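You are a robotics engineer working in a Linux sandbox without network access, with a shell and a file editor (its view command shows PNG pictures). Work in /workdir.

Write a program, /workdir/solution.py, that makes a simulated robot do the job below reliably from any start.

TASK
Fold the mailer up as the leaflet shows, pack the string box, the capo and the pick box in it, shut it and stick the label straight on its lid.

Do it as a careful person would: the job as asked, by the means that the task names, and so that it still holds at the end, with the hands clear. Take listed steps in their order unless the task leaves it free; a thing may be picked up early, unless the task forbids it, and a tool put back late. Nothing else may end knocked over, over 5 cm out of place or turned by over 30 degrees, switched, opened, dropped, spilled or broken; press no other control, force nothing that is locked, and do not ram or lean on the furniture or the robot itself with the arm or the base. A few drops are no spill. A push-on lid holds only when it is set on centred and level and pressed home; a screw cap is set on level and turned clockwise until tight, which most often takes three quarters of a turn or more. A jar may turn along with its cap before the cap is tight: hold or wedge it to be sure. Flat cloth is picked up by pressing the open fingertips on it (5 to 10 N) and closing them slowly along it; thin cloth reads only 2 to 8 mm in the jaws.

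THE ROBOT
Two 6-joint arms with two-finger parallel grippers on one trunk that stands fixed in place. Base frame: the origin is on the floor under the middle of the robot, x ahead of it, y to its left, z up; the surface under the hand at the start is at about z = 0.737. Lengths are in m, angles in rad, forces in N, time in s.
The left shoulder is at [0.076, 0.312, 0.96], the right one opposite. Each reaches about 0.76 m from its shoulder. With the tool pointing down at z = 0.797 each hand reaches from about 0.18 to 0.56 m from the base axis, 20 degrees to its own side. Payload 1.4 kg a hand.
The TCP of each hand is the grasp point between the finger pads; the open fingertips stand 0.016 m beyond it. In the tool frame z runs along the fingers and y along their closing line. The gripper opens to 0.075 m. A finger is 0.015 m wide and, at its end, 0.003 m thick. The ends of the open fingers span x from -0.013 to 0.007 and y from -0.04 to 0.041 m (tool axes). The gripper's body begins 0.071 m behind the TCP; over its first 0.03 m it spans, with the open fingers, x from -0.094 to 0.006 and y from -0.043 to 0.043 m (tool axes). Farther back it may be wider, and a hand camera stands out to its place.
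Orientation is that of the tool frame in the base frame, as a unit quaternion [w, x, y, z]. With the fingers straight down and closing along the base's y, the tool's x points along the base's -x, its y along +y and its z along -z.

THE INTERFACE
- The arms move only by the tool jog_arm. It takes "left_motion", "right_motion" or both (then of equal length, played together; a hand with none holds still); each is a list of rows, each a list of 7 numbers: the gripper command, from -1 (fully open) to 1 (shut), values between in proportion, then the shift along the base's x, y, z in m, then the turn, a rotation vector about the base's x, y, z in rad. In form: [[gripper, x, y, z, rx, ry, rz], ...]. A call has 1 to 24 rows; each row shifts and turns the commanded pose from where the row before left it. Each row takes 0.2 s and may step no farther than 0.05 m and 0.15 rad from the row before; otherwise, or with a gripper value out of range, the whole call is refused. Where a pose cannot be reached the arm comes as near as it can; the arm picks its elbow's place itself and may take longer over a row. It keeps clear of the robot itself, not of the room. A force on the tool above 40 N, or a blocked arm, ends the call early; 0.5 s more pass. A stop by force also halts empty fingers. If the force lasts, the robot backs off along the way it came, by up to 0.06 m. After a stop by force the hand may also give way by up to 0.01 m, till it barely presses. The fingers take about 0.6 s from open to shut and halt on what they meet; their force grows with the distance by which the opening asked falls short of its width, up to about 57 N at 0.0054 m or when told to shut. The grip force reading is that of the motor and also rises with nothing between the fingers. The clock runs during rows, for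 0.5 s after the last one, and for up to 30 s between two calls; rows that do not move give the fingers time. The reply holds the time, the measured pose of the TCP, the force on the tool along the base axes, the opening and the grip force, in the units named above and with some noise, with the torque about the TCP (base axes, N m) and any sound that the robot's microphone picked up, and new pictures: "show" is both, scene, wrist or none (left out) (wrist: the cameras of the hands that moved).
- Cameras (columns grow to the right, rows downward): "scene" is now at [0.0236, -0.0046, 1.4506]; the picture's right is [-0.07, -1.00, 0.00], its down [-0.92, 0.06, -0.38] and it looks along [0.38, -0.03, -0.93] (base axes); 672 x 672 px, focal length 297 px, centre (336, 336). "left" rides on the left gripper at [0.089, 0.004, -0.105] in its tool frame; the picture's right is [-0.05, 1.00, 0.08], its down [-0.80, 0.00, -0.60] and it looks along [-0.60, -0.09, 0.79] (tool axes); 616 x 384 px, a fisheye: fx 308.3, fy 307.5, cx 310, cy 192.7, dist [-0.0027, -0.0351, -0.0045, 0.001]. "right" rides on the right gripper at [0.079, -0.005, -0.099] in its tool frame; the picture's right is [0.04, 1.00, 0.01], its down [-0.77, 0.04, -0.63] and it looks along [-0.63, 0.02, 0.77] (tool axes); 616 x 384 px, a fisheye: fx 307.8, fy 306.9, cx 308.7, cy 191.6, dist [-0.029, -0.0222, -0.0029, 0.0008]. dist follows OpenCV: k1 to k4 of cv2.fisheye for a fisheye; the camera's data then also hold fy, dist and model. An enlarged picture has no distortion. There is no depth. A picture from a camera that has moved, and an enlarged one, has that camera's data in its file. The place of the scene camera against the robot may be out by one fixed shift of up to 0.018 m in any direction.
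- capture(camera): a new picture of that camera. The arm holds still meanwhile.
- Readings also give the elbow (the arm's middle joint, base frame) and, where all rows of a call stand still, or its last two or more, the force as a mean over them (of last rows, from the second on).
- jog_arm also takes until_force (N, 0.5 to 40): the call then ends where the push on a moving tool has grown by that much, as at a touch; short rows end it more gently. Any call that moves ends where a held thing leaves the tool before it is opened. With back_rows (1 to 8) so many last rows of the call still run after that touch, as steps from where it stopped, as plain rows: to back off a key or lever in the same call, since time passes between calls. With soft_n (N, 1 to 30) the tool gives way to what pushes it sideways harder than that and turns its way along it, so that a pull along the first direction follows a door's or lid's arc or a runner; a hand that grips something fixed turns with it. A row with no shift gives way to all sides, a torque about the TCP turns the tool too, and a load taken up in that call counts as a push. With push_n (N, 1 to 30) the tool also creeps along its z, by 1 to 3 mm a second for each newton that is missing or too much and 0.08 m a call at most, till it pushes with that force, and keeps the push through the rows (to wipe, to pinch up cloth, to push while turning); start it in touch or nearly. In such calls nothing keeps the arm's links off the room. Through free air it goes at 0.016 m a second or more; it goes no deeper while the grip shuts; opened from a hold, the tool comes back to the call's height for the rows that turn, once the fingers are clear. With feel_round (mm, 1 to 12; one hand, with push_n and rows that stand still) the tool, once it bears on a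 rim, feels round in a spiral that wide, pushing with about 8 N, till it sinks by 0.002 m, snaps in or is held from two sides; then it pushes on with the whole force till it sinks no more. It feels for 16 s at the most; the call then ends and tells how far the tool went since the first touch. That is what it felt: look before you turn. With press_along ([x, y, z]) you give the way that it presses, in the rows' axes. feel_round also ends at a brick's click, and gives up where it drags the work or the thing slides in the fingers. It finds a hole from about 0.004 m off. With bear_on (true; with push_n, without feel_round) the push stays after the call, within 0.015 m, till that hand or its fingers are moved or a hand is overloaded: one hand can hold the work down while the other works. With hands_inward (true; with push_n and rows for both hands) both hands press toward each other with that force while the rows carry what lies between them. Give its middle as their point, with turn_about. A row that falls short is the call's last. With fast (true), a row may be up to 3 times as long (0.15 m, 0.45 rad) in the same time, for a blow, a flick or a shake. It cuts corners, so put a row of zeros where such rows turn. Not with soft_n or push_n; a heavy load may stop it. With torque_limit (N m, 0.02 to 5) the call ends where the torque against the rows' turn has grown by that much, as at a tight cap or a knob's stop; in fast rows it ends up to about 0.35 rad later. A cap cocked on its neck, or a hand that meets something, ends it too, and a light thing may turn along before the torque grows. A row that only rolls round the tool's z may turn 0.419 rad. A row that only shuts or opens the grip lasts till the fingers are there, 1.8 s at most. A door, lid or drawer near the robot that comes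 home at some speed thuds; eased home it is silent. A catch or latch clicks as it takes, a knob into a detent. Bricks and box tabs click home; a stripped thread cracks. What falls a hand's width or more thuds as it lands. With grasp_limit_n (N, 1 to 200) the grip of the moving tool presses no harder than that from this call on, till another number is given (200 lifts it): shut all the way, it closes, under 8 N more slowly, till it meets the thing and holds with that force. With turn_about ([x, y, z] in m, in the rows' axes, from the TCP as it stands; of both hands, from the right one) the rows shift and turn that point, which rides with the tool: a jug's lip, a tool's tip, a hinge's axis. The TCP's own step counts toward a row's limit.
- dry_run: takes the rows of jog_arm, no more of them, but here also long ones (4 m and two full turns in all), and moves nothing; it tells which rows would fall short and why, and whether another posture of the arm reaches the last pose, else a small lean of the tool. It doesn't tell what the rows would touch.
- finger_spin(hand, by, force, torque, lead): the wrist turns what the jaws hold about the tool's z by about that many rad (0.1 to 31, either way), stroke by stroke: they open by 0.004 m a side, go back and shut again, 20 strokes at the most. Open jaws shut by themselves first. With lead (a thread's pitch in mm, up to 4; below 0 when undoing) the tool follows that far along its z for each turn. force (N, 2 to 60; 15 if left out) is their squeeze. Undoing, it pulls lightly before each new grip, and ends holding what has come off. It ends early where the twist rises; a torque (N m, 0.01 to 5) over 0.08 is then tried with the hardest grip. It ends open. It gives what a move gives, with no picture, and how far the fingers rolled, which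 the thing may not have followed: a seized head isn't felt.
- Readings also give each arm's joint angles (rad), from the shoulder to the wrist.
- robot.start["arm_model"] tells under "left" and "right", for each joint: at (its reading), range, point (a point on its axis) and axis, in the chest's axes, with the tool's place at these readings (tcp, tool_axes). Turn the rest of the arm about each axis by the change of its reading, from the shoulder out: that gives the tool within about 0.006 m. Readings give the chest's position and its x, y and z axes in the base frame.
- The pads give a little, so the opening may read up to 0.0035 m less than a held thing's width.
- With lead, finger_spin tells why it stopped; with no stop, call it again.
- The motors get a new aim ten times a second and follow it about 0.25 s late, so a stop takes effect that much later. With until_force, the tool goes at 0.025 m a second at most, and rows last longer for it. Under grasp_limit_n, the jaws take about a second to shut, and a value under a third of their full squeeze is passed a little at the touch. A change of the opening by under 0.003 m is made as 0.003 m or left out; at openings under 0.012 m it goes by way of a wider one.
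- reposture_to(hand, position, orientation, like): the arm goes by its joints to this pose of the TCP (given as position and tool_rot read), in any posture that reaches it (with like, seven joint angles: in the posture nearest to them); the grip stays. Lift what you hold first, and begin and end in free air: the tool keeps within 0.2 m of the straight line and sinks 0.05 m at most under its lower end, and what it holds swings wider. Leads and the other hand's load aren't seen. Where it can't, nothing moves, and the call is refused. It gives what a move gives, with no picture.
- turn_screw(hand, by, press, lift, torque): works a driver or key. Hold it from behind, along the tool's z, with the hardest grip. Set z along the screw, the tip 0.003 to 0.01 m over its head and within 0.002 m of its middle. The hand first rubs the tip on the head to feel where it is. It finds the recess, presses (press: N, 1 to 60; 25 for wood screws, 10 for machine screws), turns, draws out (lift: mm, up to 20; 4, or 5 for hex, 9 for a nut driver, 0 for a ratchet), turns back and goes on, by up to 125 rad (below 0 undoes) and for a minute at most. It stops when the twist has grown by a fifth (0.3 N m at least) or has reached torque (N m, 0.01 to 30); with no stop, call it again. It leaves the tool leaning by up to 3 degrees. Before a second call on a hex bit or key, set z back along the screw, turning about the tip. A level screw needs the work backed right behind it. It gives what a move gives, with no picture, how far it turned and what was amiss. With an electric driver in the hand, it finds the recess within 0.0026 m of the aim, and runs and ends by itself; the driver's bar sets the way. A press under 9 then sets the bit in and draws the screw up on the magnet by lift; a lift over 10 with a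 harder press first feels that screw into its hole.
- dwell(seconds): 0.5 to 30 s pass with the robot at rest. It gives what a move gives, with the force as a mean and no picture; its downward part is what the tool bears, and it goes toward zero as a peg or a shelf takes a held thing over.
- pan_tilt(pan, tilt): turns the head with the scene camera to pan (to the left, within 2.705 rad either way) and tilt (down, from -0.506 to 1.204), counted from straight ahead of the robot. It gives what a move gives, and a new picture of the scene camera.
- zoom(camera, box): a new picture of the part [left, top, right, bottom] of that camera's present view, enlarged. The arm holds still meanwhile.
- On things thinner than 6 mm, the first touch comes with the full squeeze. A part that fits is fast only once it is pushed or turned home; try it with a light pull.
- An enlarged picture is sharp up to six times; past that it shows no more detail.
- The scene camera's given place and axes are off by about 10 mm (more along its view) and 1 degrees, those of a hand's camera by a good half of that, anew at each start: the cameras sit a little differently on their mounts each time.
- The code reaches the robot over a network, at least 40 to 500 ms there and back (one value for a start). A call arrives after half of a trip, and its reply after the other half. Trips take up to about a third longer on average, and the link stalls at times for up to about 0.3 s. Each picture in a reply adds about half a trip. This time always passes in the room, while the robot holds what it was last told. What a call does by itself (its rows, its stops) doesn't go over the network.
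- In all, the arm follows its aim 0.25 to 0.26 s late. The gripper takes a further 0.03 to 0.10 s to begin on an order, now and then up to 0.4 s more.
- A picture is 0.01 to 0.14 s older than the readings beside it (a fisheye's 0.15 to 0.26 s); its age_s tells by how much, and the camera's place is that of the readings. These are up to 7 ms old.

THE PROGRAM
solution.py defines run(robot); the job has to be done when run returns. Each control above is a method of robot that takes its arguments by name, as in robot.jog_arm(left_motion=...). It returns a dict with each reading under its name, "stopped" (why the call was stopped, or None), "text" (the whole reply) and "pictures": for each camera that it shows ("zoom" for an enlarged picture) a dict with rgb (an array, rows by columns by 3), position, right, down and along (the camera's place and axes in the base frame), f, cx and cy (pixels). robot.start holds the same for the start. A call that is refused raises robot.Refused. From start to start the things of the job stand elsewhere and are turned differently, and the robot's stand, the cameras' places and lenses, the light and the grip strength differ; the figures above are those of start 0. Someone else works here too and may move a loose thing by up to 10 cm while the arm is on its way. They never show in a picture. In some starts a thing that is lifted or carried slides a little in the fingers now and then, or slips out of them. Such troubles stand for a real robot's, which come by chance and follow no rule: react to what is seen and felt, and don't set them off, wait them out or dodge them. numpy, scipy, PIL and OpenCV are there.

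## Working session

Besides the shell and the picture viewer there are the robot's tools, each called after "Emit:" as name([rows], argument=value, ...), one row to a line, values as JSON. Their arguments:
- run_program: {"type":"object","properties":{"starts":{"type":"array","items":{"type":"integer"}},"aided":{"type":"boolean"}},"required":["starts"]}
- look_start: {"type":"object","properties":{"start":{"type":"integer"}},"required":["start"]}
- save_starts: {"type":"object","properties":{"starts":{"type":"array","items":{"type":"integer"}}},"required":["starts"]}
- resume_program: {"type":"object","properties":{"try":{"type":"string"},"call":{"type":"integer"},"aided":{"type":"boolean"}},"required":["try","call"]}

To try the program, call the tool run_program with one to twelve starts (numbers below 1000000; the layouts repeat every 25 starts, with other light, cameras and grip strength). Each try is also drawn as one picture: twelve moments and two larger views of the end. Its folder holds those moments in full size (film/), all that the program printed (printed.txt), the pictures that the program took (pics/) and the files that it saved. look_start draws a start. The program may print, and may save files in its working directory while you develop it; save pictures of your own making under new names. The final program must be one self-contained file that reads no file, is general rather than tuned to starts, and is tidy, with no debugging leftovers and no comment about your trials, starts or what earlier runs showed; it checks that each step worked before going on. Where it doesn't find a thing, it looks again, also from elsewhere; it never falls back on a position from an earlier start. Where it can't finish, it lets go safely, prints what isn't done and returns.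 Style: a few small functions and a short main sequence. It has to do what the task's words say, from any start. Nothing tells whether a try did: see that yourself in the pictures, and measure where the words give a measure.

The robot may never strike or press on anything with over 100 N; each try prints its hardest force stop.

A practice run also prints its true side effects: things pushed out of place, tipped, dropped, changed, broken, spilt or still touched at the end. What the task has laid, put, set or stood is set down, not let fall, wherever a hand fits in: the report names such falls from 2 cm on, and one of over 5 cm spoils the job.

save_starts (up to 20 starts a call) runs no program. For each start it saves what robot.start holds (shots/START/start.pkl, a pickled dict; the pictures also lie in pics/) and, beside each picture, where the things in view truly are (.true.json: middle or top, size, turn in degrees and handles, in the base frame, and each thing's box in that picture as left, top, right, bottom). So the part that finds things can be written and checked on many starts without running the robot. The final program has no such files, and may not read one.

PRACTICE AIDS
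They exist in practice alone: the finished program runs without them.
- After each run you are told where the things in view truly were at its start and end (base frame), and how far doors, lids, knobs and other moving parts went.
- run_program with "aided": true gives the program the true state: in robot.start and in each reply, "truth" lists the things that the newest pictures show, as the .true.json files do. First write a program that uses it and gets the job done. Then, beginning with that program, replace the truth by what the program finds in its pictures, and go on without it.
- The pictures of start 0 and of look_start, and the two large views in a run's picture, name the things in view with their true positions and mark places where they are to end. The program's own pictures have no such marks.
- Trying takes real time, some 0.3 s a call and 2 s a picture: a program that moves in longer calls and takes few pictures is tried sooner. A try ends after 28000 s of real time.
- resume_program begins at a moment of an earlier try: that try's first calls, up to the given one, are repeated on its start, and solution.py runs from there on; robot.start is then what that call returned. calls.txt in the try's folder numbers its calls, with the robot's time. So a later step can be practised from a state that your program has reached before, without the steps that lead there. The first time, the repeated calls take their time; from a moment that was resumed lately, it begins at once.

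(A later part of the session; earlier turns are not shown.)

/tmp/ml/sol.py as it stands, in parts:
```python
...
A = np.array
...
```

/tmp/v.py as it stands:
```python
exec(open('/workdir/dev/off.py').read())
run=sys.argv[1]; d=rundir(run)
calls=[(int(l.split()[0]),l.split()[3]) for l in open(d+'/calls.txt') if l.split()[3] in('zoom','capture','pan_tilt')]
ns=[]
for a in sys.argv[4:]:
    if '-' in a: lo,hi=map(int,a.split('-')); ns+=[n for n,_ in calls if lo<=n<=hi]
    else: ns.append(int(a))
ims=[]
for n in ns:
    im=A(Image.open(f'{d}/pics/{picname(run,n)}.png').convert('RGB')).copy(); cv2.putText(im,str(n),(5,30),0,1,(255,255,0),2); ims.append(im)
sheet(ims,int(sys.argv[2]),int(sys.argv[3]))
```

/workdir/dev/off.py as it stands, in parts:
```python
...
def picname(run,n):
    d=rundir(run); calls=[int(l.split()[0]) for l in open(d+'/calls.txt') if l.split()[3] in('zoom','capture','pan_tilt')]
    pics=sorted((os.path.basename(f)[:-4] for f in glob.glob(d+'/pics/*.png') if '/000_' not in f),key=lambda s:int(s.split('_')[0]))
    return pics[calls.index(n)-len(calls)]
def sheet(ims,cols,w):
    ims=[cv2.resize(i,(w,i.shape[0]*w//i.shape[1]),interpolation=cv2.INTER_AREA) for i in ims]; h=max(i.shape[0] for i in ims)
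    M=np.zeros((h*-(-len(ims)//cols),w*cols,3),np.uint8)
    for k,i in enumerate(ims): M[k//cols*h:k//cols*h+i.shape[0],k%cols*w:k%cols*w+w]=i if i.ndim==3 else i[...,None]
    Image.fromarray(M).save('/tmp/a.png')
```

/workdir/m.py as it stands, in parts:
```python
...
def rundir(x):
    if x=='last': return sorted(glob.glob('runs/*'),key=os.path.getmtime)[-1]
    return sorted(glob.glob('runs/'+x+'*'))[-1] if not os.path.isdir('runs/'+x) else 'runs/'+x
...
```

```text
truly, at the start (base frame, m): mailer middle [0.443, 0.141, 0.745], turned -94.0 degrees; string box middle [0.322, 0.443, 0.757], turned -77.0 degrees; mailer inside top [0.447, 0.141, 0.746], turned -94.0 degrees; capo middle [0.409, 0.468, 0.76], turned -74.0 degrees; pick box middle [0.505, 0.491, 0.759], turned 2.0 degrees; label middle [0.565, -0.142, 0.818], turned -80.0 degrees; mailer right front ear middle [0.346, 0.026, 0.745], turned to -0.0 degrees (shut 90.0, open 0.0); mailer left front ear middle [0.364, 0.269, 0.745], turned to -0.0 degrees (shut 90.0, open 0.0); mailer left inner wall middle [0.456, 0.328, 0.745], turned to 0.0 degrees (shut 90.0, open 0.0); mailer left wall top middle [0.454, 0.298, 0.745], turned to 0.0 degrees (shut 90.0, open 0.0); spares tray middle [0.409, 0.468, 0.749], turned -74.0 degrees; mailer front wall middle [0.354, 0.148, 0.745], turned to 0.0 degrees (shut 90.0, open 0.0); mailer left outer wall middle [0.452, 0.267, 0.745], turned to 0.0 degrees (shut 90.0, open 0.0); mailer right outer wall middle [0.434, 0.016, 0.745], turned to 0.0 degrees (shut 90.0, open 0.0); mailer right wall top middle [0.431, -0.015, 0.745], turned to 0.0 degrees (shut 90.0, open 0.0); mailer right inner wall middle [0.429, -0.045, 0.745], turned to 0.0 degrees (shut 90.0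, open 0.0)
truly, at the end (base frame, m): mailer middle [0.402, -0.107, 0.745], turned -100.0 degrees; string box middle [0.388, -0.162, 0.756], turned 170.0 degrees; capo middle [0.404, -0.106, 0.758], turned 169.0 degrees; pick box middle [0.401, -0.056, 0.757], turned -10.0 degrees; label middle [0.4, -0.124, 0.799], turned -100.0 degrees; empty can middle [0.284, -0.597, 0.965], turned -166.0 degrees; mailer right wall top middle [0.385, -0.201, 0.8], turned to 82.9 degrees (shut 90.0, open 0.0); empty can middle [0.202, -0.617, 0.965], turned -166.0 degrees; mailer right front ear middle [0.351, -0.195, 0.772], turned to 89.5 degrees (shut 90.0, open 0.0); mailer right outer wall middle [0.384, -0.204, 0.773], turned to 89.5 degrees (shut 90.0, open 0.0); mailer right inner wall middle [0.385, -0.197, 0.774], turned to 96.3 degrees (shut 90.0, open 0.0); mailer right lid wing middle [0.386, -0.193, 0.777], turned to 88.9 degrees (shut 90.0, open 0.0); spares tray middle [0.409, 0.468, 0.749], turned -74.0 degrees; mailer lid middle [0.402, -0.107, 0.798], turned to 91.0 degrees (shut 90.0, open 0.0); mailer front wall middle [0.341, -0.096, 0.772], turned to 89.2 degrees (shut 90.0, open 0.0); mailer tuck flap middle [0.344, -0.097, 0.771], turned to 88.6 degrees (shut 90.0, open 0.0)
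truly, parts that move: mailer right front ear turns from 90 (shut) to 0 (open) degrees: -0 at the start, -69.1 to 166.4 on the way, 89.5 at the end; mailer left front ear turns from 90 (shut) to 0 (open) degrees: -0 at the start, -69.1 to 165.3 on the way, 89.5 at the end; mailer left inner wall turns from 90 (shut) to 0 (open) degrees: 0 at the start, -5.4 to 110.5 on the way, 86.4 at the end; mailer left wall top turns from 90 (shut) to 0 (open) degrees: 0 at the start, 0 to 157.4 on the way, 93.8 at the end; mailer front wall turns from 90 (shut) to 0 (open) degrees: 0 at the start, 0 to 158 on the way, 89.2 at the end; mailer left outer wall turns from 90 (shut) to 0 (open) degrees: 0 at the start, -2.5 to 90.5 on the way, 89.6 at the end; mailer right outer wall turns from 90 (shut) to 0 (open) degrees: 0 at the start, 0 to 90.5 on the way, 89.5 at the end; mailer right wall top turns from 90 (shut) to 0 (open) degrees: 0 at the start, -0.2 to 157.3 on the way, 82.9 at the end

start 5: the program ran to its end; ended at 1332 s after 712 calls; force stops 0; side effects: none; picture: runs/118_start5/film.png
truly, at the start (base frame, m): mailer middle [0.456, 0.017, 0.733], turned 159.0 degrees; string box middle [0.433, 0.306, 0.747], turned -88.0 degrees; mailer inside top [0.455, 0.013, 0.734], turned 159.0 degrees; capo middle [0.512, 0.313, 0.748], turned -85.0 degrees; pick box middle [0.586, 0.32, 0.747], turned -82.0 degrees; label middle [0.576, -0.315, 0.806], turned -87.0 degrees; black player clock key middle [0.184, 0.649, 0.776], slid to -0.0 (shut 0.0, open 0.003); clock reset key middle [0.131, 0.642, 0.773], slid to -0.0 (shut 0.0, open 0.003); mailer right lid wing middle [0.293, -0.112, 0.733], turned to 0.0 degrees (shut 90.0, open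 0.0); mailer right back ear middle [0.311, -0.022, 0.733], turned to 0.0 degrees (shut 90.0, open 0.0); chess clock middle [0.131, 0.642, 0.743], turned -172.0 degrees; mailer lid middle [0.394, -0.148, 0.733], turned to -0.0 degrees (shut 90.0, open 0.0); mailer back wall middle [0.425, -0.067, 0.733], turned to -0.0 degrees (shut 90.0, open 0.0); white player clock key middle [0.078, 0.634, 0.776], slid to -0.0 (shut 0.0, open 0.003); mailer tuck flap middle [0.364, -0.226, 0.733], turned to -0.0 degrees (shut 90.0, open 0.0); mailer right outer wall middle [0.339, 0.062, 0.733], turned to -0.0 degrees (shut 90.0, open 0.0)
truly, at the end (base frame, m): mailer middle [0.394, 0.1, 0.733], turned -92.0 degrees; string box middle [0.397, 0.044, 0.744], turned 180.0 degrees; mailer inside top [0.398, 0.1, 0.734], turned -92.0 degrees; capo middle [0.397, 0.101, 0.746], turned 179.0 degrees; pick box middle [0.393, 0.153, 0.745], turned 179.0 degrees; label middle [0.576, -0.315, 0.806], turned -87.0 degrees; black player clock key middle [0.184, 0.649, 0.776], slid to -0.0 (shut 0.0, open 0.003); white player clock key middle [0.078, 0.634, 0.776], slid to -0.0 (shut 0.0, open 0.003); empty can middle [0.233, -0.731, 0.948], turned -175.0 degrees; chess clock middle [0.131, 0.642, 0.743], turned -172.0 degrees; empty can middle [0.148, -0.738, 0.948], turned -175.0 degrees; mailer left wall top middle [0.397, 0.196, 0.788], turned to 93.8 degrees (shut 90.0, open 0.0); mailer left lid wing middle [0.439, 0.186, 0.85], turned to 89.8 degrees (shut 90.0, open 0.0); mailer left outer wall middle [0.397, 0.199, 0.761], turned to 89.5 degrees (shut 90.0, open 0.0); mailer left inner wall middle [0.397, 0.192, 0.76], turned to 86.6 degrees (shut 90.0, open 0.0); spares tray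 middle [0.512, 0.313, 0.737], turned -85.0 degrees
truly, parts that move: black player clock key slides from 0 (shut) to 3 (open) mm: -0 at the start, -0 to -0 on the way, -0 at the end; clock reset key slides from 0 (shut) to 3 (open) mm: -0 at the start, -0 to -0 on the way, -0 at the end; mailer right lid wing turns from 90 (shut) to 0 (open) degrees: 0 at the start, 0 to 145.5 on the way, 72 at the end; mailer right back ear turns from 90 (shut) to 0 (open) degrees: 0 at the start, -21.3 to 160.9 on the way, 89.5 at the end; mailer lid turns from 90 (shut) to 0 (open) degrees: -0 at the start, -2.9 to 8.7 on the way, 0.4 at the end; mailer back wall turns from 90 (shut) to 0 (open) degrees: -0 at the start, -0.1 to 151.7 on the way, 89.4 at the end; white player clock key slides from 0 (shut) to 3 (open) mm: -0 at the start, -0 to -0 on the way, -0 at the end; mailer tuck flap turns from 90 (shut) to 0 (open) degrees: -0 at the start, -21.8 to 0.1 on the way, -9.4 at the end

start 7: the program ran to its end; ended at 1258 s after 685 calls; force stops 0; side effects: none; picture: runs/118_start7/film.png
truly, at the start (base frame, m): mailer middle [0.344, 0.01, 0.736], turned -88.0 degrees; string box middle [0.407, 0.363, 0.751], turned -87.0 degrees; mailer inside top [0.348, 0.011, 0.738], turned -88.0 degrees; capo middle [0.49, 0.372, 0.751], turned -84.0 degrees; pick box middle [0.57, 0.35, 0.749], turned -112.0 degrees; label middle [0.482, -0.247, 0.81], turned -91.0 degrees; mailer front wall middle [0.255, 0.008, 0.736], turned to 0.0 degrees (shut 90.0, open 0.0); mailer right front ear middle [0.26, -0.114, 0.736], turned to -0.0 degrees (shut 90.0, open 0.0); mailer right outer wall middle [0.348, -0.115, 0.736], turned to 0.0 degrees (shut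 90.0, open 0.0); mailer right wall top middle [0.349, -0.146, 0.736], turned to 0.0 degrees (shut 90.0, open 0.0); mailer left front ear middle [0.253, 0.13, 0.736], turned to -0.0 degrees (shut 90.0, open 0.0); mailer back wall middle [0.433, 0.013, 0.736], turned to -0.0 degrees (shut 90.0, open 0.0); mailer right inner wall middle [0.35, -0.177, 0.736], turned to 0.0 degrees (shut 90.0, open 0.0); mailer left outer wall middle [0.34, 0.136, 0.736], turned to 0.0 degrees (shut 90.0, open 0.0); mailer right back ear middle [0.436, -0.109, 0.736], turned to 0.0 degrees (shut 90.0, open 0.0); black player clock key middle [0.213, 0.826, 0.782], slid to -0.0 (shut 0.0, open 0.003)
truly, at the end (base frame, m): mailer middle [0.407, 0.077, 0.736], turned -92.0 degrees; string box middle [0.397, 0.025, 0.749], turned -2.0 degrees; mailer inside top [0.411, 0.077, 0.738], turned -92.0 degrees; capo middle [0.49, 0.372, 0.751], turned -84.0 degrees; pick box middle [0.396, 0.131, 0.747], turned 178.0 degrees; label middle [0.483, -0.247, 0.81], turned -91.0 degrees; mailer left lid wing middle [0.474, 0.182, 0.853], turned to 1.2 degrees (shut 90.0, open 0.0); mailer left wall top middle [0.41, 0.172, 0.791], turned to 90.7 degrees (shut 90.0, open 0.0); empty can middle [0.114, -0.614, 0.955], turned -179.0 degrees; spares tray middle [0.49, 0.372, 0.741], turned -84.0 degrees; mailer left outer wall middle [0.41, 0.176, 0.764], turned to 89.5 degrees (shut 90.0, open 0.0); mailer left inner wall middle [0.41, 0.169, 0.764], turned to 89.7 degrees (shut 90.0, open 0.0); mailer left back ear middle [0.445, 0.171, 0.763], turned to 89.5 degrees (shut 90.0, open 0.0); label feeder middle [0.521, -0.248, 0.772], turned -91.0 degrees; mailer tuck flap middle [0.474, 0.075, 0.935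], turned to -0.0 degrees (shut 90.0, open 0.0); mailer front wall middle [0.345, 0.079, 0.764], turned to 89.0 degrees (shut 90.0, open 0.0)
truly, parts that move: mailer front wall turns from 90 (shut) to 0 (open) degrees: 0 at the start, 0 to 147.1 on the way, 89 at the end; mailer right front ear turns from 90 (shut) to 0 (open) degrees: -0 at the start, -29.1 to 160.8 on the way, 89.5 at the end; mailer right outer wall turns from 90 (shut) to 0 (open) degrees: 0 at the start, 0 to 90.4 on the way, 89.5 at the end; mailer right wall top turns from 90 (shut) to 0 (open) degrees: 0 at the start, -0.3 to 157.3 on the way, 81.7 at the end; mailer left front ear turns from 90 (shut) to 0 (open) degrees: -0 at the start, -30.2 to 168.7 on the way, 89.5 at the end; mailer back wall turns from 90 (shut) to 0 (open) degrees: -0 at the start, -0 to 148 on the way, 89 at the end; mailer right inner wall turns from 90 (shut) to 0 (open) degrees: 0 at the start, -5.8 to 105 on the way, 97.5 at the end; mailer left outer wall turns from 90 (shut) to 0 (open) degrees: 0 at the start, -1.9 to 91.1 on the way, 89.5 at the end

start 9: the program ran to its end; ended at 57 s after 31 calls; force stops 0; side effects: none; picture: runs/118_start9/film.png
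truly, at the start (base frame, m): mailer middle [0.474, 0.046, 0.737], turned -94.0 degrees; string box middle [0.505, 0.445, 0.75], turned -99.0 degrees; mailer inside top [0.478, 0.046, 0.738], turned -94.0 degrees; capo middle [0.584, 0.437, 0.751], turned -96.0 degrees; pick box middle [0.653, 0.41, 0.75], turned 91.0 degrees; label middle [0.565, -0.272, 0.81], turned -91.0 degrees; empty can middle [0.176, -0.604, 0.957], turned 179.0 degrees; mailer right inner wall middle [0.461, -0.141, 0.737], turned to 0.0 degrees (shut 90.0, open 0.0); label feeder middle [0.603, -0.273, 0.773], turned -91.0 degrees; clock reset key middle [0.298, 0.823, 0.781], slid to -0.0 (shut 0.0, open 0.003); white player clock key middle [0.243, 0.839, 0.783], slid to -0.0 (shut 0.0, open 0.003); black player clock key middle [0.352, 0.806, 0.783], slid to -0.0 (shut 0.0, open 0.003); mailer right wall top middle [0.463, -0.11, 0.737], turned to 0.0 degrees (shut 90.0, open 0.0); mailer right front ear middle [0.378, -0.07, 0.737], turned to -0.0 degrees (shut 90.0, open 0.0); chess clock middle [0.298, 0.823, 0.749], turned 163.0 degrees; mailer right outer wall middle [0.465, -0.08, 0.737], turned to 0.0 degrees (shut 90.0, open 0.0)
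truly, at the end (base frame, m): mailer middle [0.474, 0.046, 0.737], turned -94.0 degrees; string box middle [0.505, 0.445, 0.75], turned -99.0 degrees; mailer inside top [0.478, 0.046, 0.738], turned -94.0 degrees; capo middle [0.584, 0.437, 0.751], turned -96.0 degrees; pick box middle [0.653, 0.41, 0.75], turned 91.0 degrees; label middle [0.565, -0.272, 0.81], turned -91.0 degrees; mailer front wall middle [0.385, 0.052, 0.737], turned to 0.0 degrees (shut 90.0, open 0.0); mailer right front ear middle [0.378, -0.07, 0.737], turned to -0.0 degrees (shut 90.0, open 0.0); mailer right outer wall middle [0.465, -0.08, 0.737], turned to 0.0 degrees (shut 90.0, open 0.0); mailer right wall top middle [0.463, -0.11, 0.737], turned to 0.0 degrees (shut 90.0, open 0.0); mailer back wall middle [0.563, 0.04, 0.737], turned to -0.0 degrees (shut 90.0, open 0.0); mailer right inner wall middle [0.461, -0.141, 0.737], turned to 0.0 degrees (shut 90.0, open 0.0); mailer right back ear middle [0.553, -0.082, 0.737], turned to 0.0 degrees (shut 90.0, open 0.0); mailer left front ear middle [0.394, 0.174, 0.737], turned to -0.0 degrees (shut 90.0, open 0.0); mailer left outer wall middle [0.482, 0.172, 0.737], turned to 0.0 degrees (shut 90.0, open 0.0); mailer left wall top middle [0.484, 0.203, 0.737], turned to 0.0 degrees (shut 90.0, open 0.0)
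truly, parts that move: mailer right inner wall turns from 90 (shut) to 0 (open) degrees: 0 at the start, 0 to 0 on the way, 0 at the end; clock reset key slides from 0 (shut) to 3 (open) mm: -0 at the start, -0 to -0 on the way, -0 at the end; white player clock key slides from 0 (shut) to 3 (open) mm: -0 at the start, -0 to -0 on the way, -0 at the end; black player clock key slides from 0 (shut) to 3 (open) mm: -0 at the start, -0 to -0 on the way, -0 at the end; mailer right wall top turns from 90 (shut) to 0 (open) degrees: 0 at the start, 0 to 0 on the way, 0 at the end; mailer right front ear turns from 90 (shut) to 0 (open) degrees: -0 at the start, -0 to -0 on the way, -0 at the end; mailer right outer wall turns from 90 (shut) to 0 (open) degrees: 0 at the start, 0 to 0 on the way, 0 at the end; mailer left front ear turns from 90 (shut) to 0 (open) degrees: -0 at the start, -0 to -0 on the way, -0 at the end

start 12: the program ran to its end; ended at 911 s after 501 calls; force stops 0; side effects: none; picture: runs/118_start12/film.png
truly, at the start (base frame, m): mailer middle [0.392, 0.035, 0.734], turned -69.0 degrees; string box middle [0.298, 0.412, 0.747], turned -89.0 degrees; mailer inside top [0.396, 0.037, 0.735], turned -69.0 degrees; capo middle [0.39, 0.419, 0.748], turned -86.0 degrees; pick box middle [0.475, 0.437, 0.747], turned 68.0 degrees; label middle [0.481, -0.266, 0.807], turned -85.0 degrees; mailer left inner wall middle [0.327, 0.21, 0.734], turned to 0.0 degrees (shut 90.0, open 0.0); spares tray middle [0.39, 0.419, 0.737], turned -86.0 degrees; label feeder middle [0.518, -0.262, 0.77], turned -85.0 degrees; mailer left wall top middle [0.337, 0.182, 0.734], turned to 0.0 degrees (shut 90.0, open 0.0); mailer left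 outer wall middle [0.348, 0.153, 0.734], turned to 0.0 degrees (shut 90.0, open 0.0); mailer left front ear middle [0.267, 0.119, 0.734], turned to -0.0 degrees (shut 90.0, open 0.0); mailer left back ear middle [0.432, 0.18, 0.734], turned to 0.0 degrees (shut 90.0, open 0.0); sandwich press switch middle [0.621, -0.66, 0.92], turned to -7.0 degrees (shut -7.0, open 7.0); mailer left lid wing middle [0.521, 0.198, 0.734], turned to 0.0 degrees (shut 90.0, open 0.0); mailer right inner wall middle [0.458, -0.14, 0.734], turned to 0.0 degrees (shut 90.0, open 0.0)
truly, at the end (base frame, m): mailer middle [0.435, 0.082, 0.734], turned -93.0 degrees; string box middle [0.431, 0.03, 0.745], turned 177.0 degrees; mailer inside top [0.439, 0.082, 0.735], turned -93.0 degrees; capo middle [0.39, 0.419, 0.748], turned -86.0 degrees; pick box middle [0.426, 0.136, 0.745], turned -2.0 degrees; label middle [0.481, -0.266, 0.807], turned -85.0 degrees; spares tray middle [0.39, 0.419, 0.737], turned -86.0 degrees; mailer left wall top middle [0.441, 0.177, 0.789], turned to 90.0 degrees (shut 90.0, open 0.0); mailer left lid wing middle [0.504, 0.186, 0.85], turned to 1.3 degrees (shut 90.0, open 0.0); mailer left outer wall middle [0.441, 0.181, 0.761], turned to 89.5 degrees (shut 90.0, open 0.0); mailer left inner wall middle [0.44, 0.174, 0.762], turned to 89.9 degrees (shut 90.0, open 0.0); empty can middle [0.144, -0.669, 0.949], turned -173.0 degrees; label feeder middle [0.518, -0.262, 0.77], turned -85.0 degrees; mailer left back ear middle [0.475, 0.175, 0.76], turned to 89.5 degrees (shut 90.0, open 0.0); mailer front wall middle [0.374, 0.086, 0.761], turned to 89.0 degrees (shut 90.0, open 0.0); mailer tuck flap middle [0.501, 0.079, 0.932], turned to -0.0 degrees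 (shut 90.0, open 0.0)
truly, parts that move: mailer left inner wall turns from 90 (shut) to 0 (open) degrees: 0 at the start, -5.4 to 111.4 on the way, 89.9 at the end; mailer left wall top turns from 90 (shut) to 0 (open) degrees: 0 at the start, 0 to 157.2 on the way, 90 at the end; mailer left outer wall turns from 90 (shut) to 0 (open) degrees: 0 at the start, -2.4 to 90.5 on the way, 89.5 at the end; mailer left front ear turns from 90 (shut) to 0 (open) degrees: -0 at the start, -30.1 to 166.1 on the way, 89.5 at the end; mailer left back ear turns from 90 (shut) to 0 (open) degrees: 0 at the start, -31.2 to 168.4 on the way, 89.5 at the end; sandwich press switch turns from -7 (shut) to 7 (open) degrees: -7 at the start, -7 to -7 on the way, -7 at the end; mailer left lid wing turns from 90 (shut) to 0 (open) degrees: 0 at the start, 0 to 4.2 on the way, 1.3 at the end; mailer right inner wall turns from 90 (shut) to 0 (open) degrees: 0 at the start, -5.1 to 110.4 on the way, 96.3 at the end

start 13: the program ran to its end; ended at 1399 s after 681 calls; force stops 0; side effects: none; picture: runs/118_start13/film.png
truly, at the start (base frame, m): mailer middle [0.399, 0.083, 0.751], turned -89.0 degrees; string box middle [0.335, 0.376, 0.764], turned -79.0 degrees; mailer inside top [0.403, 0.083, 0.753], turned -89.0 degrees; capo middle [0.419, 0.398, 0.765], turned -76.0 degrees; pick box middle [0.491, 0.401, 0.765], turned -145.0 degrees; label middle [0.572, -0.274, 0.825], turned -74.0 degrees; mailer right front ear middle [0.313, -0.04, 0.751], turned to -0.0 degrees (shut 90.0, open 0.0); mailer left inner wall middle [0.397, 0.27, 0.751], turned to 0.0 degrees (shut 90.0, open 0.0); mailer left wall top middle [0.398, 0.24, 0.751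], turned to 0.0 degrees (shut 90.0, open 0.0); mailer front wall middle [0.31, 0.082, 0.751], turned to 0.0 degrees (shut 90.0, open 0.0); mailer left front ear middle [0.31, 0.204, 0.751], turned to -0.0 degrees (shut 90.0, open 0.0); mailer left outer wall middle [0.398, 0.209, 0.751], turned to 0.0 degrees (shut 90.0, open 0.0); spares tray middle [0.419, 0.398, 0.755], turned -76.0 degrees; mailer right outer wall middle [0.4, -0.043, 0.751], turned to 0.0 degrees (shut 90.0, open 0.0); mailer right wall top middle [0.401, -0.074, 0.751], turned to 0.0 degrees (shut 90.0, open 0.0); mailer right inner wall middle [0.401, -0.104, 0.751], turned to 0.0 degrees (shut 90.0, open 0.0)
truly, at the end (base frame, m): mailer middle [0.388, -0.004, 0.751], turned -91.0 degrees; pick box middle [0.376, 0.052, 0.763], turned 178.0 degrees; label middle [0.392, -0.018, 0.806], turned -91.0 degrees; empty can middle [0.287, -0.679, 0.967], turned -166.0 degrees; empty can middle [0.205, -0.701, 0.967], turned -166.0 degrees; spares tray middle [0.419, 0.398, 0.755], turned -76.0 degrees; white player clock key middle [-0.005, 0.674, 0.799], slid to -0.0 (shut 0.0, open 0.003); clock reset key middle [0.029, 0.721, 0.797], slid to -0.0 (shut 0.0, open 0.003); chess clock middle [0.029, 0.721, 0.764], turned -126.0 degrees
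truly, parts that move: mailer right front ear turns from 90 (shut) to 0 (open) degrees: -0 at the start, -32.2 to 171.4 on the way, 89.5 at the end; mailer left inner wall turns from 90 (shut) to 0 (open) degrees: 0 at the start, -5.3 to 114.9 on the way, 88.7 at the end; mailer left wall top turns from 90 (shut) to 0 (open) degrees: 0 at the start, 0 to 157.1 on the way, 91.6 at the end; mailer front wall turns from 90 (shut) to 0 (open) degrees: 0 at the start, 0 to 147.7 on the way, 89.2 at the end; mailer left front ear turns from 90 (shut) to 0 (open) degrees: -0 at the start, -33.1 to 166.5 on the way, 89.5 at the end; mailer left outer wall turns from 90 (shut) to 0 (open) degrees: 0 at the start, -3.1 to 91.1 on the way, 89.5 at the end; mailer right outer wall turns from 90 (shut) to 0 (open) degrees: 0 at the start, -0.1 to 90.6 on the way, 89.5 at the end; mailer right wall top turns from 90 (shut) to 0 (open) degrees: 0 at the start, -0.7 to 157.4 on the way, 83.7 at the end

start 16: the program ran to its end; ended at 903 s after 469 calls; force stops 1, the hardest at 40 N; side effects: none; picture: runs/118_start16/film.png
truly, at the start (base frame, m): mailer middle [0.458, -0.009, 0.751], turned -65.0 degrees; string box middle [0.412, 0.392, 0.766], turned -88.0 degrees; mailer inside top [0.461, -0.007, 0.753], turned -65.0 degrees; capo middle [0.495, 0.399, 0.766], turned -85.0 degrees; pick box middle [0.56, 0.431, 0.765], turned -104.0 degrees; label middle [0.554, -0.277, 0.825], turned -81.0 degrees; mailer left inner wall middle [0.38, 0.162, 0.751], turned to 0.0 degrees (shut 90.0, open 0.0); mailer left wall top middle [0.393, 0.134, 0.751], turned to 0.0 degrees (shut 90.0, open 0.0); mailer left outer wall middle [0.405, 0.106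, 0.751], turned to 0.0 degrees (shut 90.0, open 0.0); empty can middle [0.221, -0.644, 0.967], turned -173.0 degrees; mailer left front ear middle [0.327, 0.066, 0.751], turned to -0.0 degrees (shut 90.0, open 0.0); mailer left back ear middle [0.487, 0.139, 0.751], turned to 0.0 degrees (shut 90.0, open 0.0); spares tray middle [0.495, 0.399, 0.755], turned -85.0 degrees; mailer left lid wing middle [0.575, 0.163, 0.751], turned to 0.0 degrees (shut 90.0, open 0.0); mailer front wall middle [0.377, -0.046, 0.751], turned to 0.0 degrees (shut 90.0, open 0.0); mailer right front ear middle [0.429, -0.156, 0.751], turned to -0.0 degrees (shut 90.0, open 0.0)
truly, at the end (base frame, m): mailer middle [0.454, 0.063, 0.751], turned -93.0 degrees; string box middle [0.412, 0.392, 0.766], turned -88.0 degrees; mailer inside top [0.458, 0.063, 0.753], turned -93.0 degrees; capo middle [0.495, 0.399, 0.766], turned -85.0 degrees; pick box middle [0.56, 0.431, 0.765], turned -104.0 degrees; label middle [0.554, -0.277, 0.825], turned -81.0 degrees; empty can middle [0.221, -0.644, 0.967], turned -173.0 degrees; empty can middle [0.136, -0.654, 0.967], turned -173.0 degrees; chess clock middle [0.136, 0.75, 0.761], turned 168.0 degrees; spares tray middle [0.495, 0.399, 0.755], turned -85.0 degrees; label feeder middle [0.591, -0.271, 0.787], turned -81.0 degrees; mailer right inner wall middle [0.445, -0.124, 0.752], turned to 0.1 degrees (shut 90.0, open 0.0); mailer left front ear middle [0.422, 0.16, 0.779], turned to 89.5 degrees (shut 90.0, open 0.0); mailer left wall top middle [0.458, 0.159, 0.808], turned to 70.9 degrees (shut 90.0, open 0.0); mailer right wall top middle [0.447, -0.093, 0.752], turned to 0.1 degrees (shut 90.0, open 0.0); mailer left outer wall middle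 [0.458, 0.162, 0.779], turned to 89.4 degrees (shut 90.0, open 0.0)
truly, parts that move: mailer left inner wall turns from 90 (shut) to 0 (open) degrees: 0 at the start, -5.5 to 111.4 on the way, 103.6 at the end; mailer left wall top turns from 90 (shut) to 0 (open) degrees: 0 at the start, 0 to 157.3 on the way, 70.9 at the end; mailer left outer wall turns from 90 (shut) to 0 (open) degrees: 0 at the start, -2.7 to 90.5 on the way, 89.4 at the end; mailer left front ear turns from 90 (shut) to 0 (open) degrees: -0 at the start, -69.2 to 161.2 on the way, 89.5 at the end; mailer left back ear turns from 90 (shut) to 0 (open) degrees: 0 at the start, -34.6 to 163.7 on the way, 89.5 at the end; mailer left lid wing turns from 90 (shut) to 0 (open) degrees: 0 at the start, 0 to 4.6 on the way, 1.3 at the end; mailer front wall turns from 90 (shut) to 0 (open) degrees: 0 at the start, 0 to 158 on the way, 86.4 at the end; mailer right front ear turns from 90 (shut) to 0 (open) degrees: -0 at the start, -69.2 to 162.9 on the way, 87.9 at the end

start 20: the program ran to its end; ended at 1513 s after 789 calls; force stops 0; side effects: none; picture: runs/118_start20/film.png
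truly, at the start (base frame, m): mailer middle [0.49, 0.081, 0.744], turned -136.0 degrees; string box middle [0.479, 0.417, 0.757], turned -100.0 degrees; mailer inside top [0.493, 0.078, 0.745], turned -136.0 degrees; capo middle [0.57, 0.406, 0.759], turned -97.0 degrees; pick box middle [0.633, 0.38, 0.758], turned 87.0 degrees; label middle [0.498, -0.262, 0.817], turned -97.0 degrees; mailer right inner wall middle [0.357, -0.05, 0.744], turned to 0.0 degrees (shut 90.0, open 0.0); mailer right wall top middle [0.378, -0.029, 0.744], turned to 0.0 degrees (shut 90.0, open 0.0); mailer right front ear middle [0.342, 0.058, 0.744], turned to -0.0 degrees (shut 90.0, open 0.0); mailer right outer wall middle [0.4, -0.007, 0.744], turned to 0.0 degrees (shut 90.0, open 0.0); mailer right back ear middle [0.464, -0.067, 0.744], turned to 0.0 degrees (shut 90.0, open 0.0); mailer front wall middle [0.428, 0.144, 0.744], turned to 0.0 degrees (shut 90.0, open 0.0); mailer right lid wing middle [0.538, -0.122, 0.744], turned to 0.0 degrees (shut 90.0, open 0.0); mailer back wall middle [0.553, 0.017, 0.744], turned to -0.0 degrees (shut 90.0, open 0.0); clock reset key middle [0.23, 0.814, 0.782], slid to -0.0 (shut 0.0, open 0.003); white player clock key middle [0.179, 0.816, 0.784], slid to -0.0 (shut 0.0, open 0.003)
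truly, at the end (base frame, m): mailer middle [0.376, 0.033, 0.744], turned -80.0 degrees; mailer inside top [0.38, 0.033, 0.745], turned -80.0 degrees; pick box middle [0.356, 0.087, 0.756], turned 9.0 degrees; label middle [0.382, 0.015, 0.798], turned -81.0 degrees; empty can middle [0.093, -0.572, 0.963], turned 175.0 degrees; empty can middle [0.008, -0.565, 0.963], turned 175.0 degrees; label feeder middle [0.536, -0.267, 0.78], turned -97.0 degrees; mailer right front ear middle [0.358, -0.067, 0.771], turned to 89.5 degrees (shut 90.0, open 0.0); mailer right wall top middle [0.393, -0.061, 0.799], turned to 81.6 degrees (shut 90.0, open 0.0); chess clock middle [0.23, 0.814, 0.753], turned 177.0 degrees; mailer right outer wall middle [0.393, -0.064, 0.772], turned to 89.6 degrees (shut 90.0, open 0.0); mailer right inner wall middle [0.392, -0.057, 0.773], turned to 97.6 degrees (shut 90.0, open 0.0); mailer right lid wing middle [0.391, -0.053, 0.776], turned to 88.9 degrees (shut 90.0, open 0.0); mailer left wall top middle [0.36, 0.127, 0.799], turned to 92.9 degrees (shut 90.0, open 0.0); mailer left front ear middle [0.326, 0.121, 0.771], turned to 89.5 degrees (shut 90.0, open 0.0); mailer left outer wall middle [0.36, 0.13, 0.772], turned to 89.5 degrees (shut 90.0, open 0.0)
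truly, parts that move: mailer right inner wall turns from 90 (shut) to 0 (open) degrees: 0 at the start, -4 to 110.8 on the way, 97.6 at the end; mailer right wall top turns from 90 (shut) to 0 (open) degrees: 0 at the start, -0.2 to 157.2 on the way, 81.6 at the end; mailer right front ear turns from 90 (shut) to 0 (open) degrees: -0 at the start, -69.6 to 167 on the way, 89.5 at the end; mailer right outer wall turns from 90 (shut) to 0 (open) degrees: 0 at the start, 0 to 90.5 on the way, 89.6 at the end; mailer right back ear turns from 90 (shut) to 0 (open) degrees: 0 at the start, -17.9 to 167.4 on the way, 89.6 at the end; mailer front wall turns from 90 (shut) to 0 (open) degrees: 0 at the start, 0 to 158.1 on the way, 89.2 at the end; mailer right lid wing turns from 90 (shut) to 0 (open) degrees: 0 at the start, 0 to 142.3 on the way, 88.9 at the end; mailer back wall turns from 90 (shut) to 0 (open) degrees: -0 at the start, -0 to 143.9 on the way, 91.2 at the end

start 22: the program ran to its end; ended at 554 s after 249 calls; force stops 1, the hardest at 40 N; side effects: none; picture: runs/118_start22/film.png
truly, at the start (base frame, m): mailer middle [0.359, 0.205, 0.744], turned -62.0 degrees; string box middle [0.552, 0.567, 0.757], turned -140.0 degrees; mailer inside top [0.362, 0.207, 0.745], turned -62.0 degrees; capo middle [0.532, 0.651, 0.759], turned -78.0 degrees; pick box middle [0.506, 0.735, 0.757], turned 38.0 degrees; label middle [0.558, -0.072, 0.817], turned -78.0 degrees; mailer right front ear middle [0.339, 0.056, 0.744], turned to -0.0 degrees (shut 90.0, open 0.0); mailer front wall middle [0.281, 0.163, 0.744], turned to 0.0 degrees (shut 90.0, open 0.0); mailer right outer wall middle [0.418, 0.094, 0.744], turned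 to 0.0 degrees (shut 90.0, open 0.0); mailer right wall top middle [0.433, 0.067, 0.744], turned to 0.0 degrees (shut 90.0, open 0.0); mailer right inner wall middle [0.447, 0.04, 0.744], turned to 0.0 degrees (shut 90.0, open 0.0); mailer right back ear middle [0.494, 0.139, 0.744], turned to 0.0 degrees (shut 90.0, open 0.0); mailer left front ear middle [0.224, 0.271, 0.744], turned to -0.0 degrees (shut 90.0, open 0.0); mailer back wall middle [0.438, 0.247, 0.744], turned to -0.0 degrees (shut 90.0, open 0.0); mailer left inner wall middle [0.271, 0.37, 0.744], turned to 0.0 degrees (shut 90.0, open 0.0); mailer left outer wall middle [0.299, 0.316, 0.744], turned to 0.0 degrees (shut 90.0, open 0.0)
truly, at the end (base frame, m): mailer middle [0.339, 0.073, 0.744], turned -30.0 degrees; string box middle [0.552, 0.567, 0.757], turned -140.0 degrees; mailer inside top [0.341, 0.077, 0.746], turned -30.0 degrees; capo middle [0.532, 0.651, 0.759], turned -78.0 degrees; pick box middle [0.506, 0.735, 0.757], turned 38.0 degrees; label middle [0.559, -0.073, 0.817], turned -78.0 degrees; empty can middle [0.285, -0.524, 0.961], turned -165.0 degrees; empty can middle [0.202, -0.546, 0.961], turned -165.0 degrees; mailer left lid wing middle [0.317, 0.251, 0.827], turned to 1.3 degrees (shut 90.0, open 0.0); mailer tuck flap middle [0.439, 0.248, 0.885], turned to -0.0 degrees (shut 90.0, open 0.0); mailer left back ear middle [0.272, 0.2, 0.766], turned to 9.4 degrees (shut 90.0, open 0.0); mailer lid middle [0.41, 0.197, 0.826], turned to -0.8 degrees (shut 90.0, open 0.0); mailer left inner wall middle [0.177, 0.166, 0.744], turned to 0.3 degrees (shut 90.0, open 0.0); mailer left wall top middle [0.203, 0.151, 0.744], turned to 0.5 degrees (shut 90.0, open 0.0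); mailer left outer wall middle [0.23, 0.136, 0.744], turned to 0.0 degrees (shut 90.0, open 0.0); mailer back wall middle [0.379, 0.143, 0.764], turned to 45.6 degrees (shut 90.0, open 0.0)
truly, parts that move: mailer right front ear turns from 90 (shut) to 0 (open) degrees: -0 at the start, -0 to 0.1 on the way, 0.1 at the end; mailer front wall turns from 90 (shut) to 0 (open) degrees: 0 at the start, 0 to 0.1 on the way, 0.1 at the end; mailer right outer wall turns from 90 (shut) to 0 (open) degrees: 0 at the start, 0 to 0 on the way, 0 at the end; mailer right wall top turns from 90 (shut) to 0 (open) degrees: 0 at the start, 0 to 0.7 on the way, 0.4 at the end; mailer right inner wall turns from 90 (shut) to 0 (open) degrees: 0 at the start, -0.7 to 0 on the way, -0.4 at the end; mailer right back ear turns from 90 (shut) to 0 (open) degrees: 0 at the start, 0 to 0 on the way, 0 at the end; mailer left front ear turns from 90 (shut) to 0 (open) degrees: -0 at the start, -0 to 0.1 on the way, 0.1 at the end; mailer back wall turns from 90 (shut) to 0 (open) degrees: -0 at the start, -0 to 102.7 on the way, 45.6 at the end
```

```bash
cd /workdir; cp -r src old/src_118; for n in 0 1 2 3 5 7 9 12 13 16 20 22; do echo "== $n: $(grep -E 'ERROR|END' runs/118_start$n/trace.txt | head -1 | cut -c1-330)"; done
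```

```text
== 0: 594 ERROR FAILED folding the left side wall: Trouble('folding the left side wall does not work') [('fold_side', 1802), ('persist', 1461)]
== 1: 594 ERROR FAILED packing the string box: Trouble('packing the string box does not work') [('pack', 1898), ('persist', 1461)]
== 2: 414 ERROR FAILED raising the back wall: Trouble('raising the back wall does not work') [('raise_wall', 1658), ('persist', 1461)]
== 3: 802 END ok t=1516 real 2567 cpu 248
== 5: 712 ERROR FAILED shutting the lid: Trouble("folding the lid's left wing does not work") [('shut_lid', 2020), ('fold_flap', 1957), ('persist', 1461)]
== 7: 685 ERROR FAILED packing the pick box: Trouble('the pick box is not to be seen') [('pack', 1898), ('persist', 1458), ('is_in', 1895), ('locate', 1080)]
== 9: 31 ERROR FAILED finding the things: Trouble('the arms have no room for a move') [('get_bearings', 1158), ('<genexpr>', 1158), ('calibrate', 1143), ('travel', 940), ('best', 923)]
== 12: 501 ERROR FAILED packing the pick box: Trouble('the pick box is not to be seen') [('pack', 1898), ('persist', 1458), ('is_in', 1895), ('locate', 1080)]
== 13: 681 END ok t=1399 real 2300 cpu 156
== 16: 469 ERROR FAILED folding the left side wall: Trouble('folding the left side wall does not work') [('fold_side', 1802), ('persist', 1461)]
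== 20: 789 END ok t=1513 real 2535 cpu 178
== 22: 249 ERROR FAILED raising the front wall: Trouble('the mailer is not to be made out') [('raise_wall', 1658), ('persist', 1458), ('stands', 1655), ('look', 1178)]
```

View /workdir/runs/118_start3/film.png

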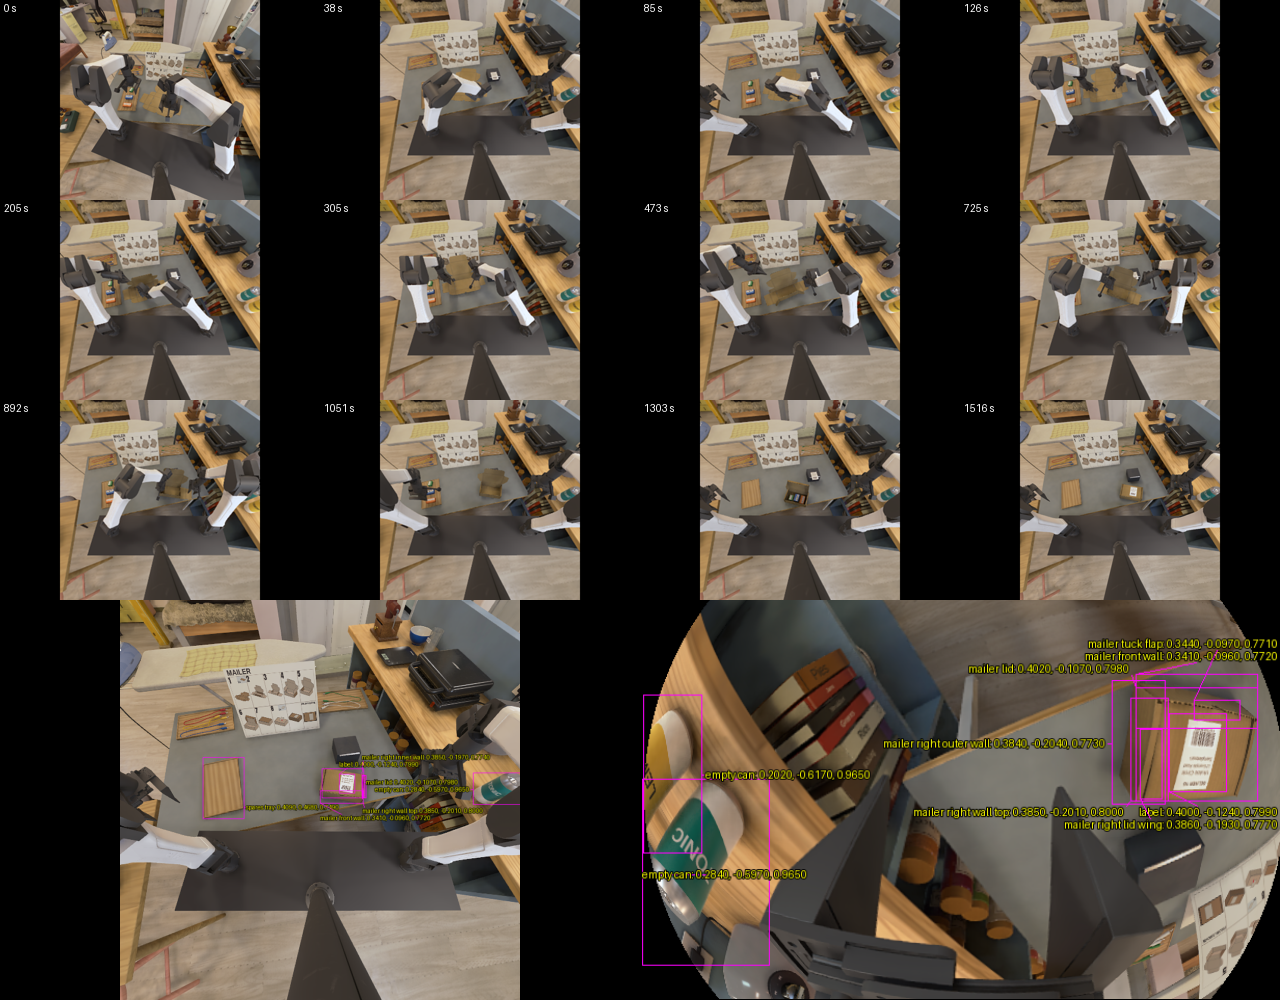

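```bash
cd /workdir && grep -h "slot" runs/118_start*/trace.txt | cut -c1-70 | paste - - ; echo; tail -7 runs/118_start9/trace.txt | cut -c1-200; echo; ./tr 118_start1 520 | head -30; grep " why " runs/118_start1/trace.txt | tail -3 | cut -c1-200
```

```text
453   slot True [52. -1. 11.] yaw 90 tilt 0	477   slot False [-53. -12.  11.] yaw 91 tilt 0
474   slot True [52. -6. 11.] yaw 90 tilt 0	496   slot True [-54. -13.  12.] yaw 90 tilt 0
516   slot True [-3. -2. 13.] yaw 90 tilt 0	561   slot True [51. -6. 11.] yaw 90 tilt 0
609   slot True [-56. -10.  12.] yaw 90 tilt 0	631   slot True [-1. -8. 13.] yaw 90 tilt 0
572   slot True [55. -3. 11.] yaw 90 tilt 0	595   slot True [-54. -11.  12.] yaw 90 tilt 0
616   slot True [-1.  2. 13.] yaw 90 tilt 0	578   slot True [51. -5. 11.] yaw 90 tilt 0
614   slot True [-53. -11.  12.] yaw 91 tilt 0	637   slot True [-3. -5. 13.] yaw 90 tilt 0
641   slot True [52. -8. 13.] yaw 90 tilt 0	661   slot False [-54. -13.  11.] yaw 90 tilt 0

14    see left 0.97 n 180 [ 5.2 -2.7 -0.3] err [-3 -3  0]
27    see left 0.96 n 212 [-2.7  1.5 -0.5] err [-5  1  0]
31   no plan travel
31    why l 0 cost inf d0.0 slack 271@26/5 table 74@8/5 card 72@8/5 | [-31  42  70] t13@-48 c@155
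31    why l 1 cost inf d0.0 slack 271@26/5 table 74@8/5 card 72@8/5 | [-31  42  70] t13@-48 c@155
31 ERROR FAILED finding the things: Trouble('the arms have no room for a move') [('get_bearings', 1158), ('<genexpr>', 1158), ('calibrate', 1143), ('travel', 940), ('best', 923)]
31 END FAILED finding the things: Trouble('the arms have no room for a move') t=57 real 63 cpu 5

541 ! ['heard: click, click']
544 done F26/26 innerL=90 innerR=97 outerR=90 topL=90 topR=82
548 look (0.459 -0.012 -103) bearR=90~99 fearR=90~97 tuck=0~7
551 - packing the string box 0
559 packing the string box: it is not in the fingers
561 done F9/2 
566 - packing the string box 1
566 packing the string box: no hand reaches it
568 done F2/3 
573 - packing the string box 2
573 packing the string box: no hand reaches it
575 done F1/1 
580 - packing the string box 3
580 packing the string box: no hand reaches it
582 done F2/1 
587 - packing the string box 4
587 packing the string box: no hand reaches it
589 done F1/2 
594 ERROR FAILED packing the string box: Trouble('packing the string box does not work') [('pack', 1898), ('persist', 1461)]
594 END FAILED packing the string box: Trouble('packing the string box does not work') t=1107 real 1952 cpu 195
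386    why l 0 cost 2.0 d0.0 slack 1260@1/2 table 9@1/3 card 8@1/3 | [-40  -4   0] t30@-108 c@-108
455    why r 0 cost 22.6 d0.0 slack 507@15/2 table 8@2/3 card 8@6/23 | [147  -8  50] t36@-64 c@-101
455    why l 0 cost 0.5 d0.0 slack 1131@0/2 table 29@4/3 card 12@4/13 | [-95 -24  19] t26@-90 c@-90
```

```bash
cd /workdir && cat dev/v.py | head -20; python3 - <<'E'
exec(open('/workdir/dev/off.py').read())
ims=[A(Image.open(glob.glob(f'{rundir(r)}/pics/{picname(r,n)}.png')[0]).convert('RGB')) for r,n in (('118_start12',477),('118_start7',661),('118_start1',554),('118_start1',566))]
sheet(ims,2,500)
E
python3 dev/lg.py 118_start1 552 560 l; grep -A3 "^551" runs/118_start1/trace.txt | cut -c1-150
```

```text
exec(open('/workdir/dev/off.py').read())
os.system('rm -f /tmp/a.png'); run=sys.argv[1]; d=rundir(run)
calls=[(int(l.split()[0]),l.split()[3]) for l in open(d+'/calls.txt') if l.split()[3] in('zoom','capture','pan_tilt')]
ns=[]
for a in sys.argv[4:]:
    if '-' in a: lo,hi=map(int,a.split('-')); ns+=[n for n,_ in calls if lo<=n<=hi]
    else: ns.append(int(a))
ims=[]
for n in ns:
    im=A(Image.open(f'{d}/pics/{picname(run,n)}.png').convert('RGB')).copy(); cv2.putText(im,str(n),(5,30),0,1,(255,255,0),2); ims.append(im)
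sheet(ims,int(sys.argv[2]),int(sys.argv[3]))
552 travel  l[-412 -111 86] e[-4 0 0] F[1 -1 0] g71  box[0 1 2 0 t0] 
555 put_in  l[-416 -109 36] e[-5 -3 -3] F[0 1 0] g71  
556 settle  l[-421 -113 33] e[0 1 0] F[1 -1 0] g71  
557 put_in  l[-425 -109 27] e[4 -4 -16] F[1 -2 8] g70  
558 put_in  l[-430 -101 29] e[10 -11 -18] F[0 1 7] g0  
559 put_in  l[-422 -116 93] e[1 3 3] F[0 1 0] g0  
560 draw_back  l[-422 -116 92] e[2 3 4] F[0 1 -1] g0  
551 - packing the string box 0 t=1041
551   plan 4 0s l[52  4 92] t36@-100 c@-85
559 packing the string box: it is not in the fingers
561    done F9/2 (0.458 -0.013 -103) err [-1  0  0] 
563   look (0.459 -0.013 -103) err [0 0 0] 
```

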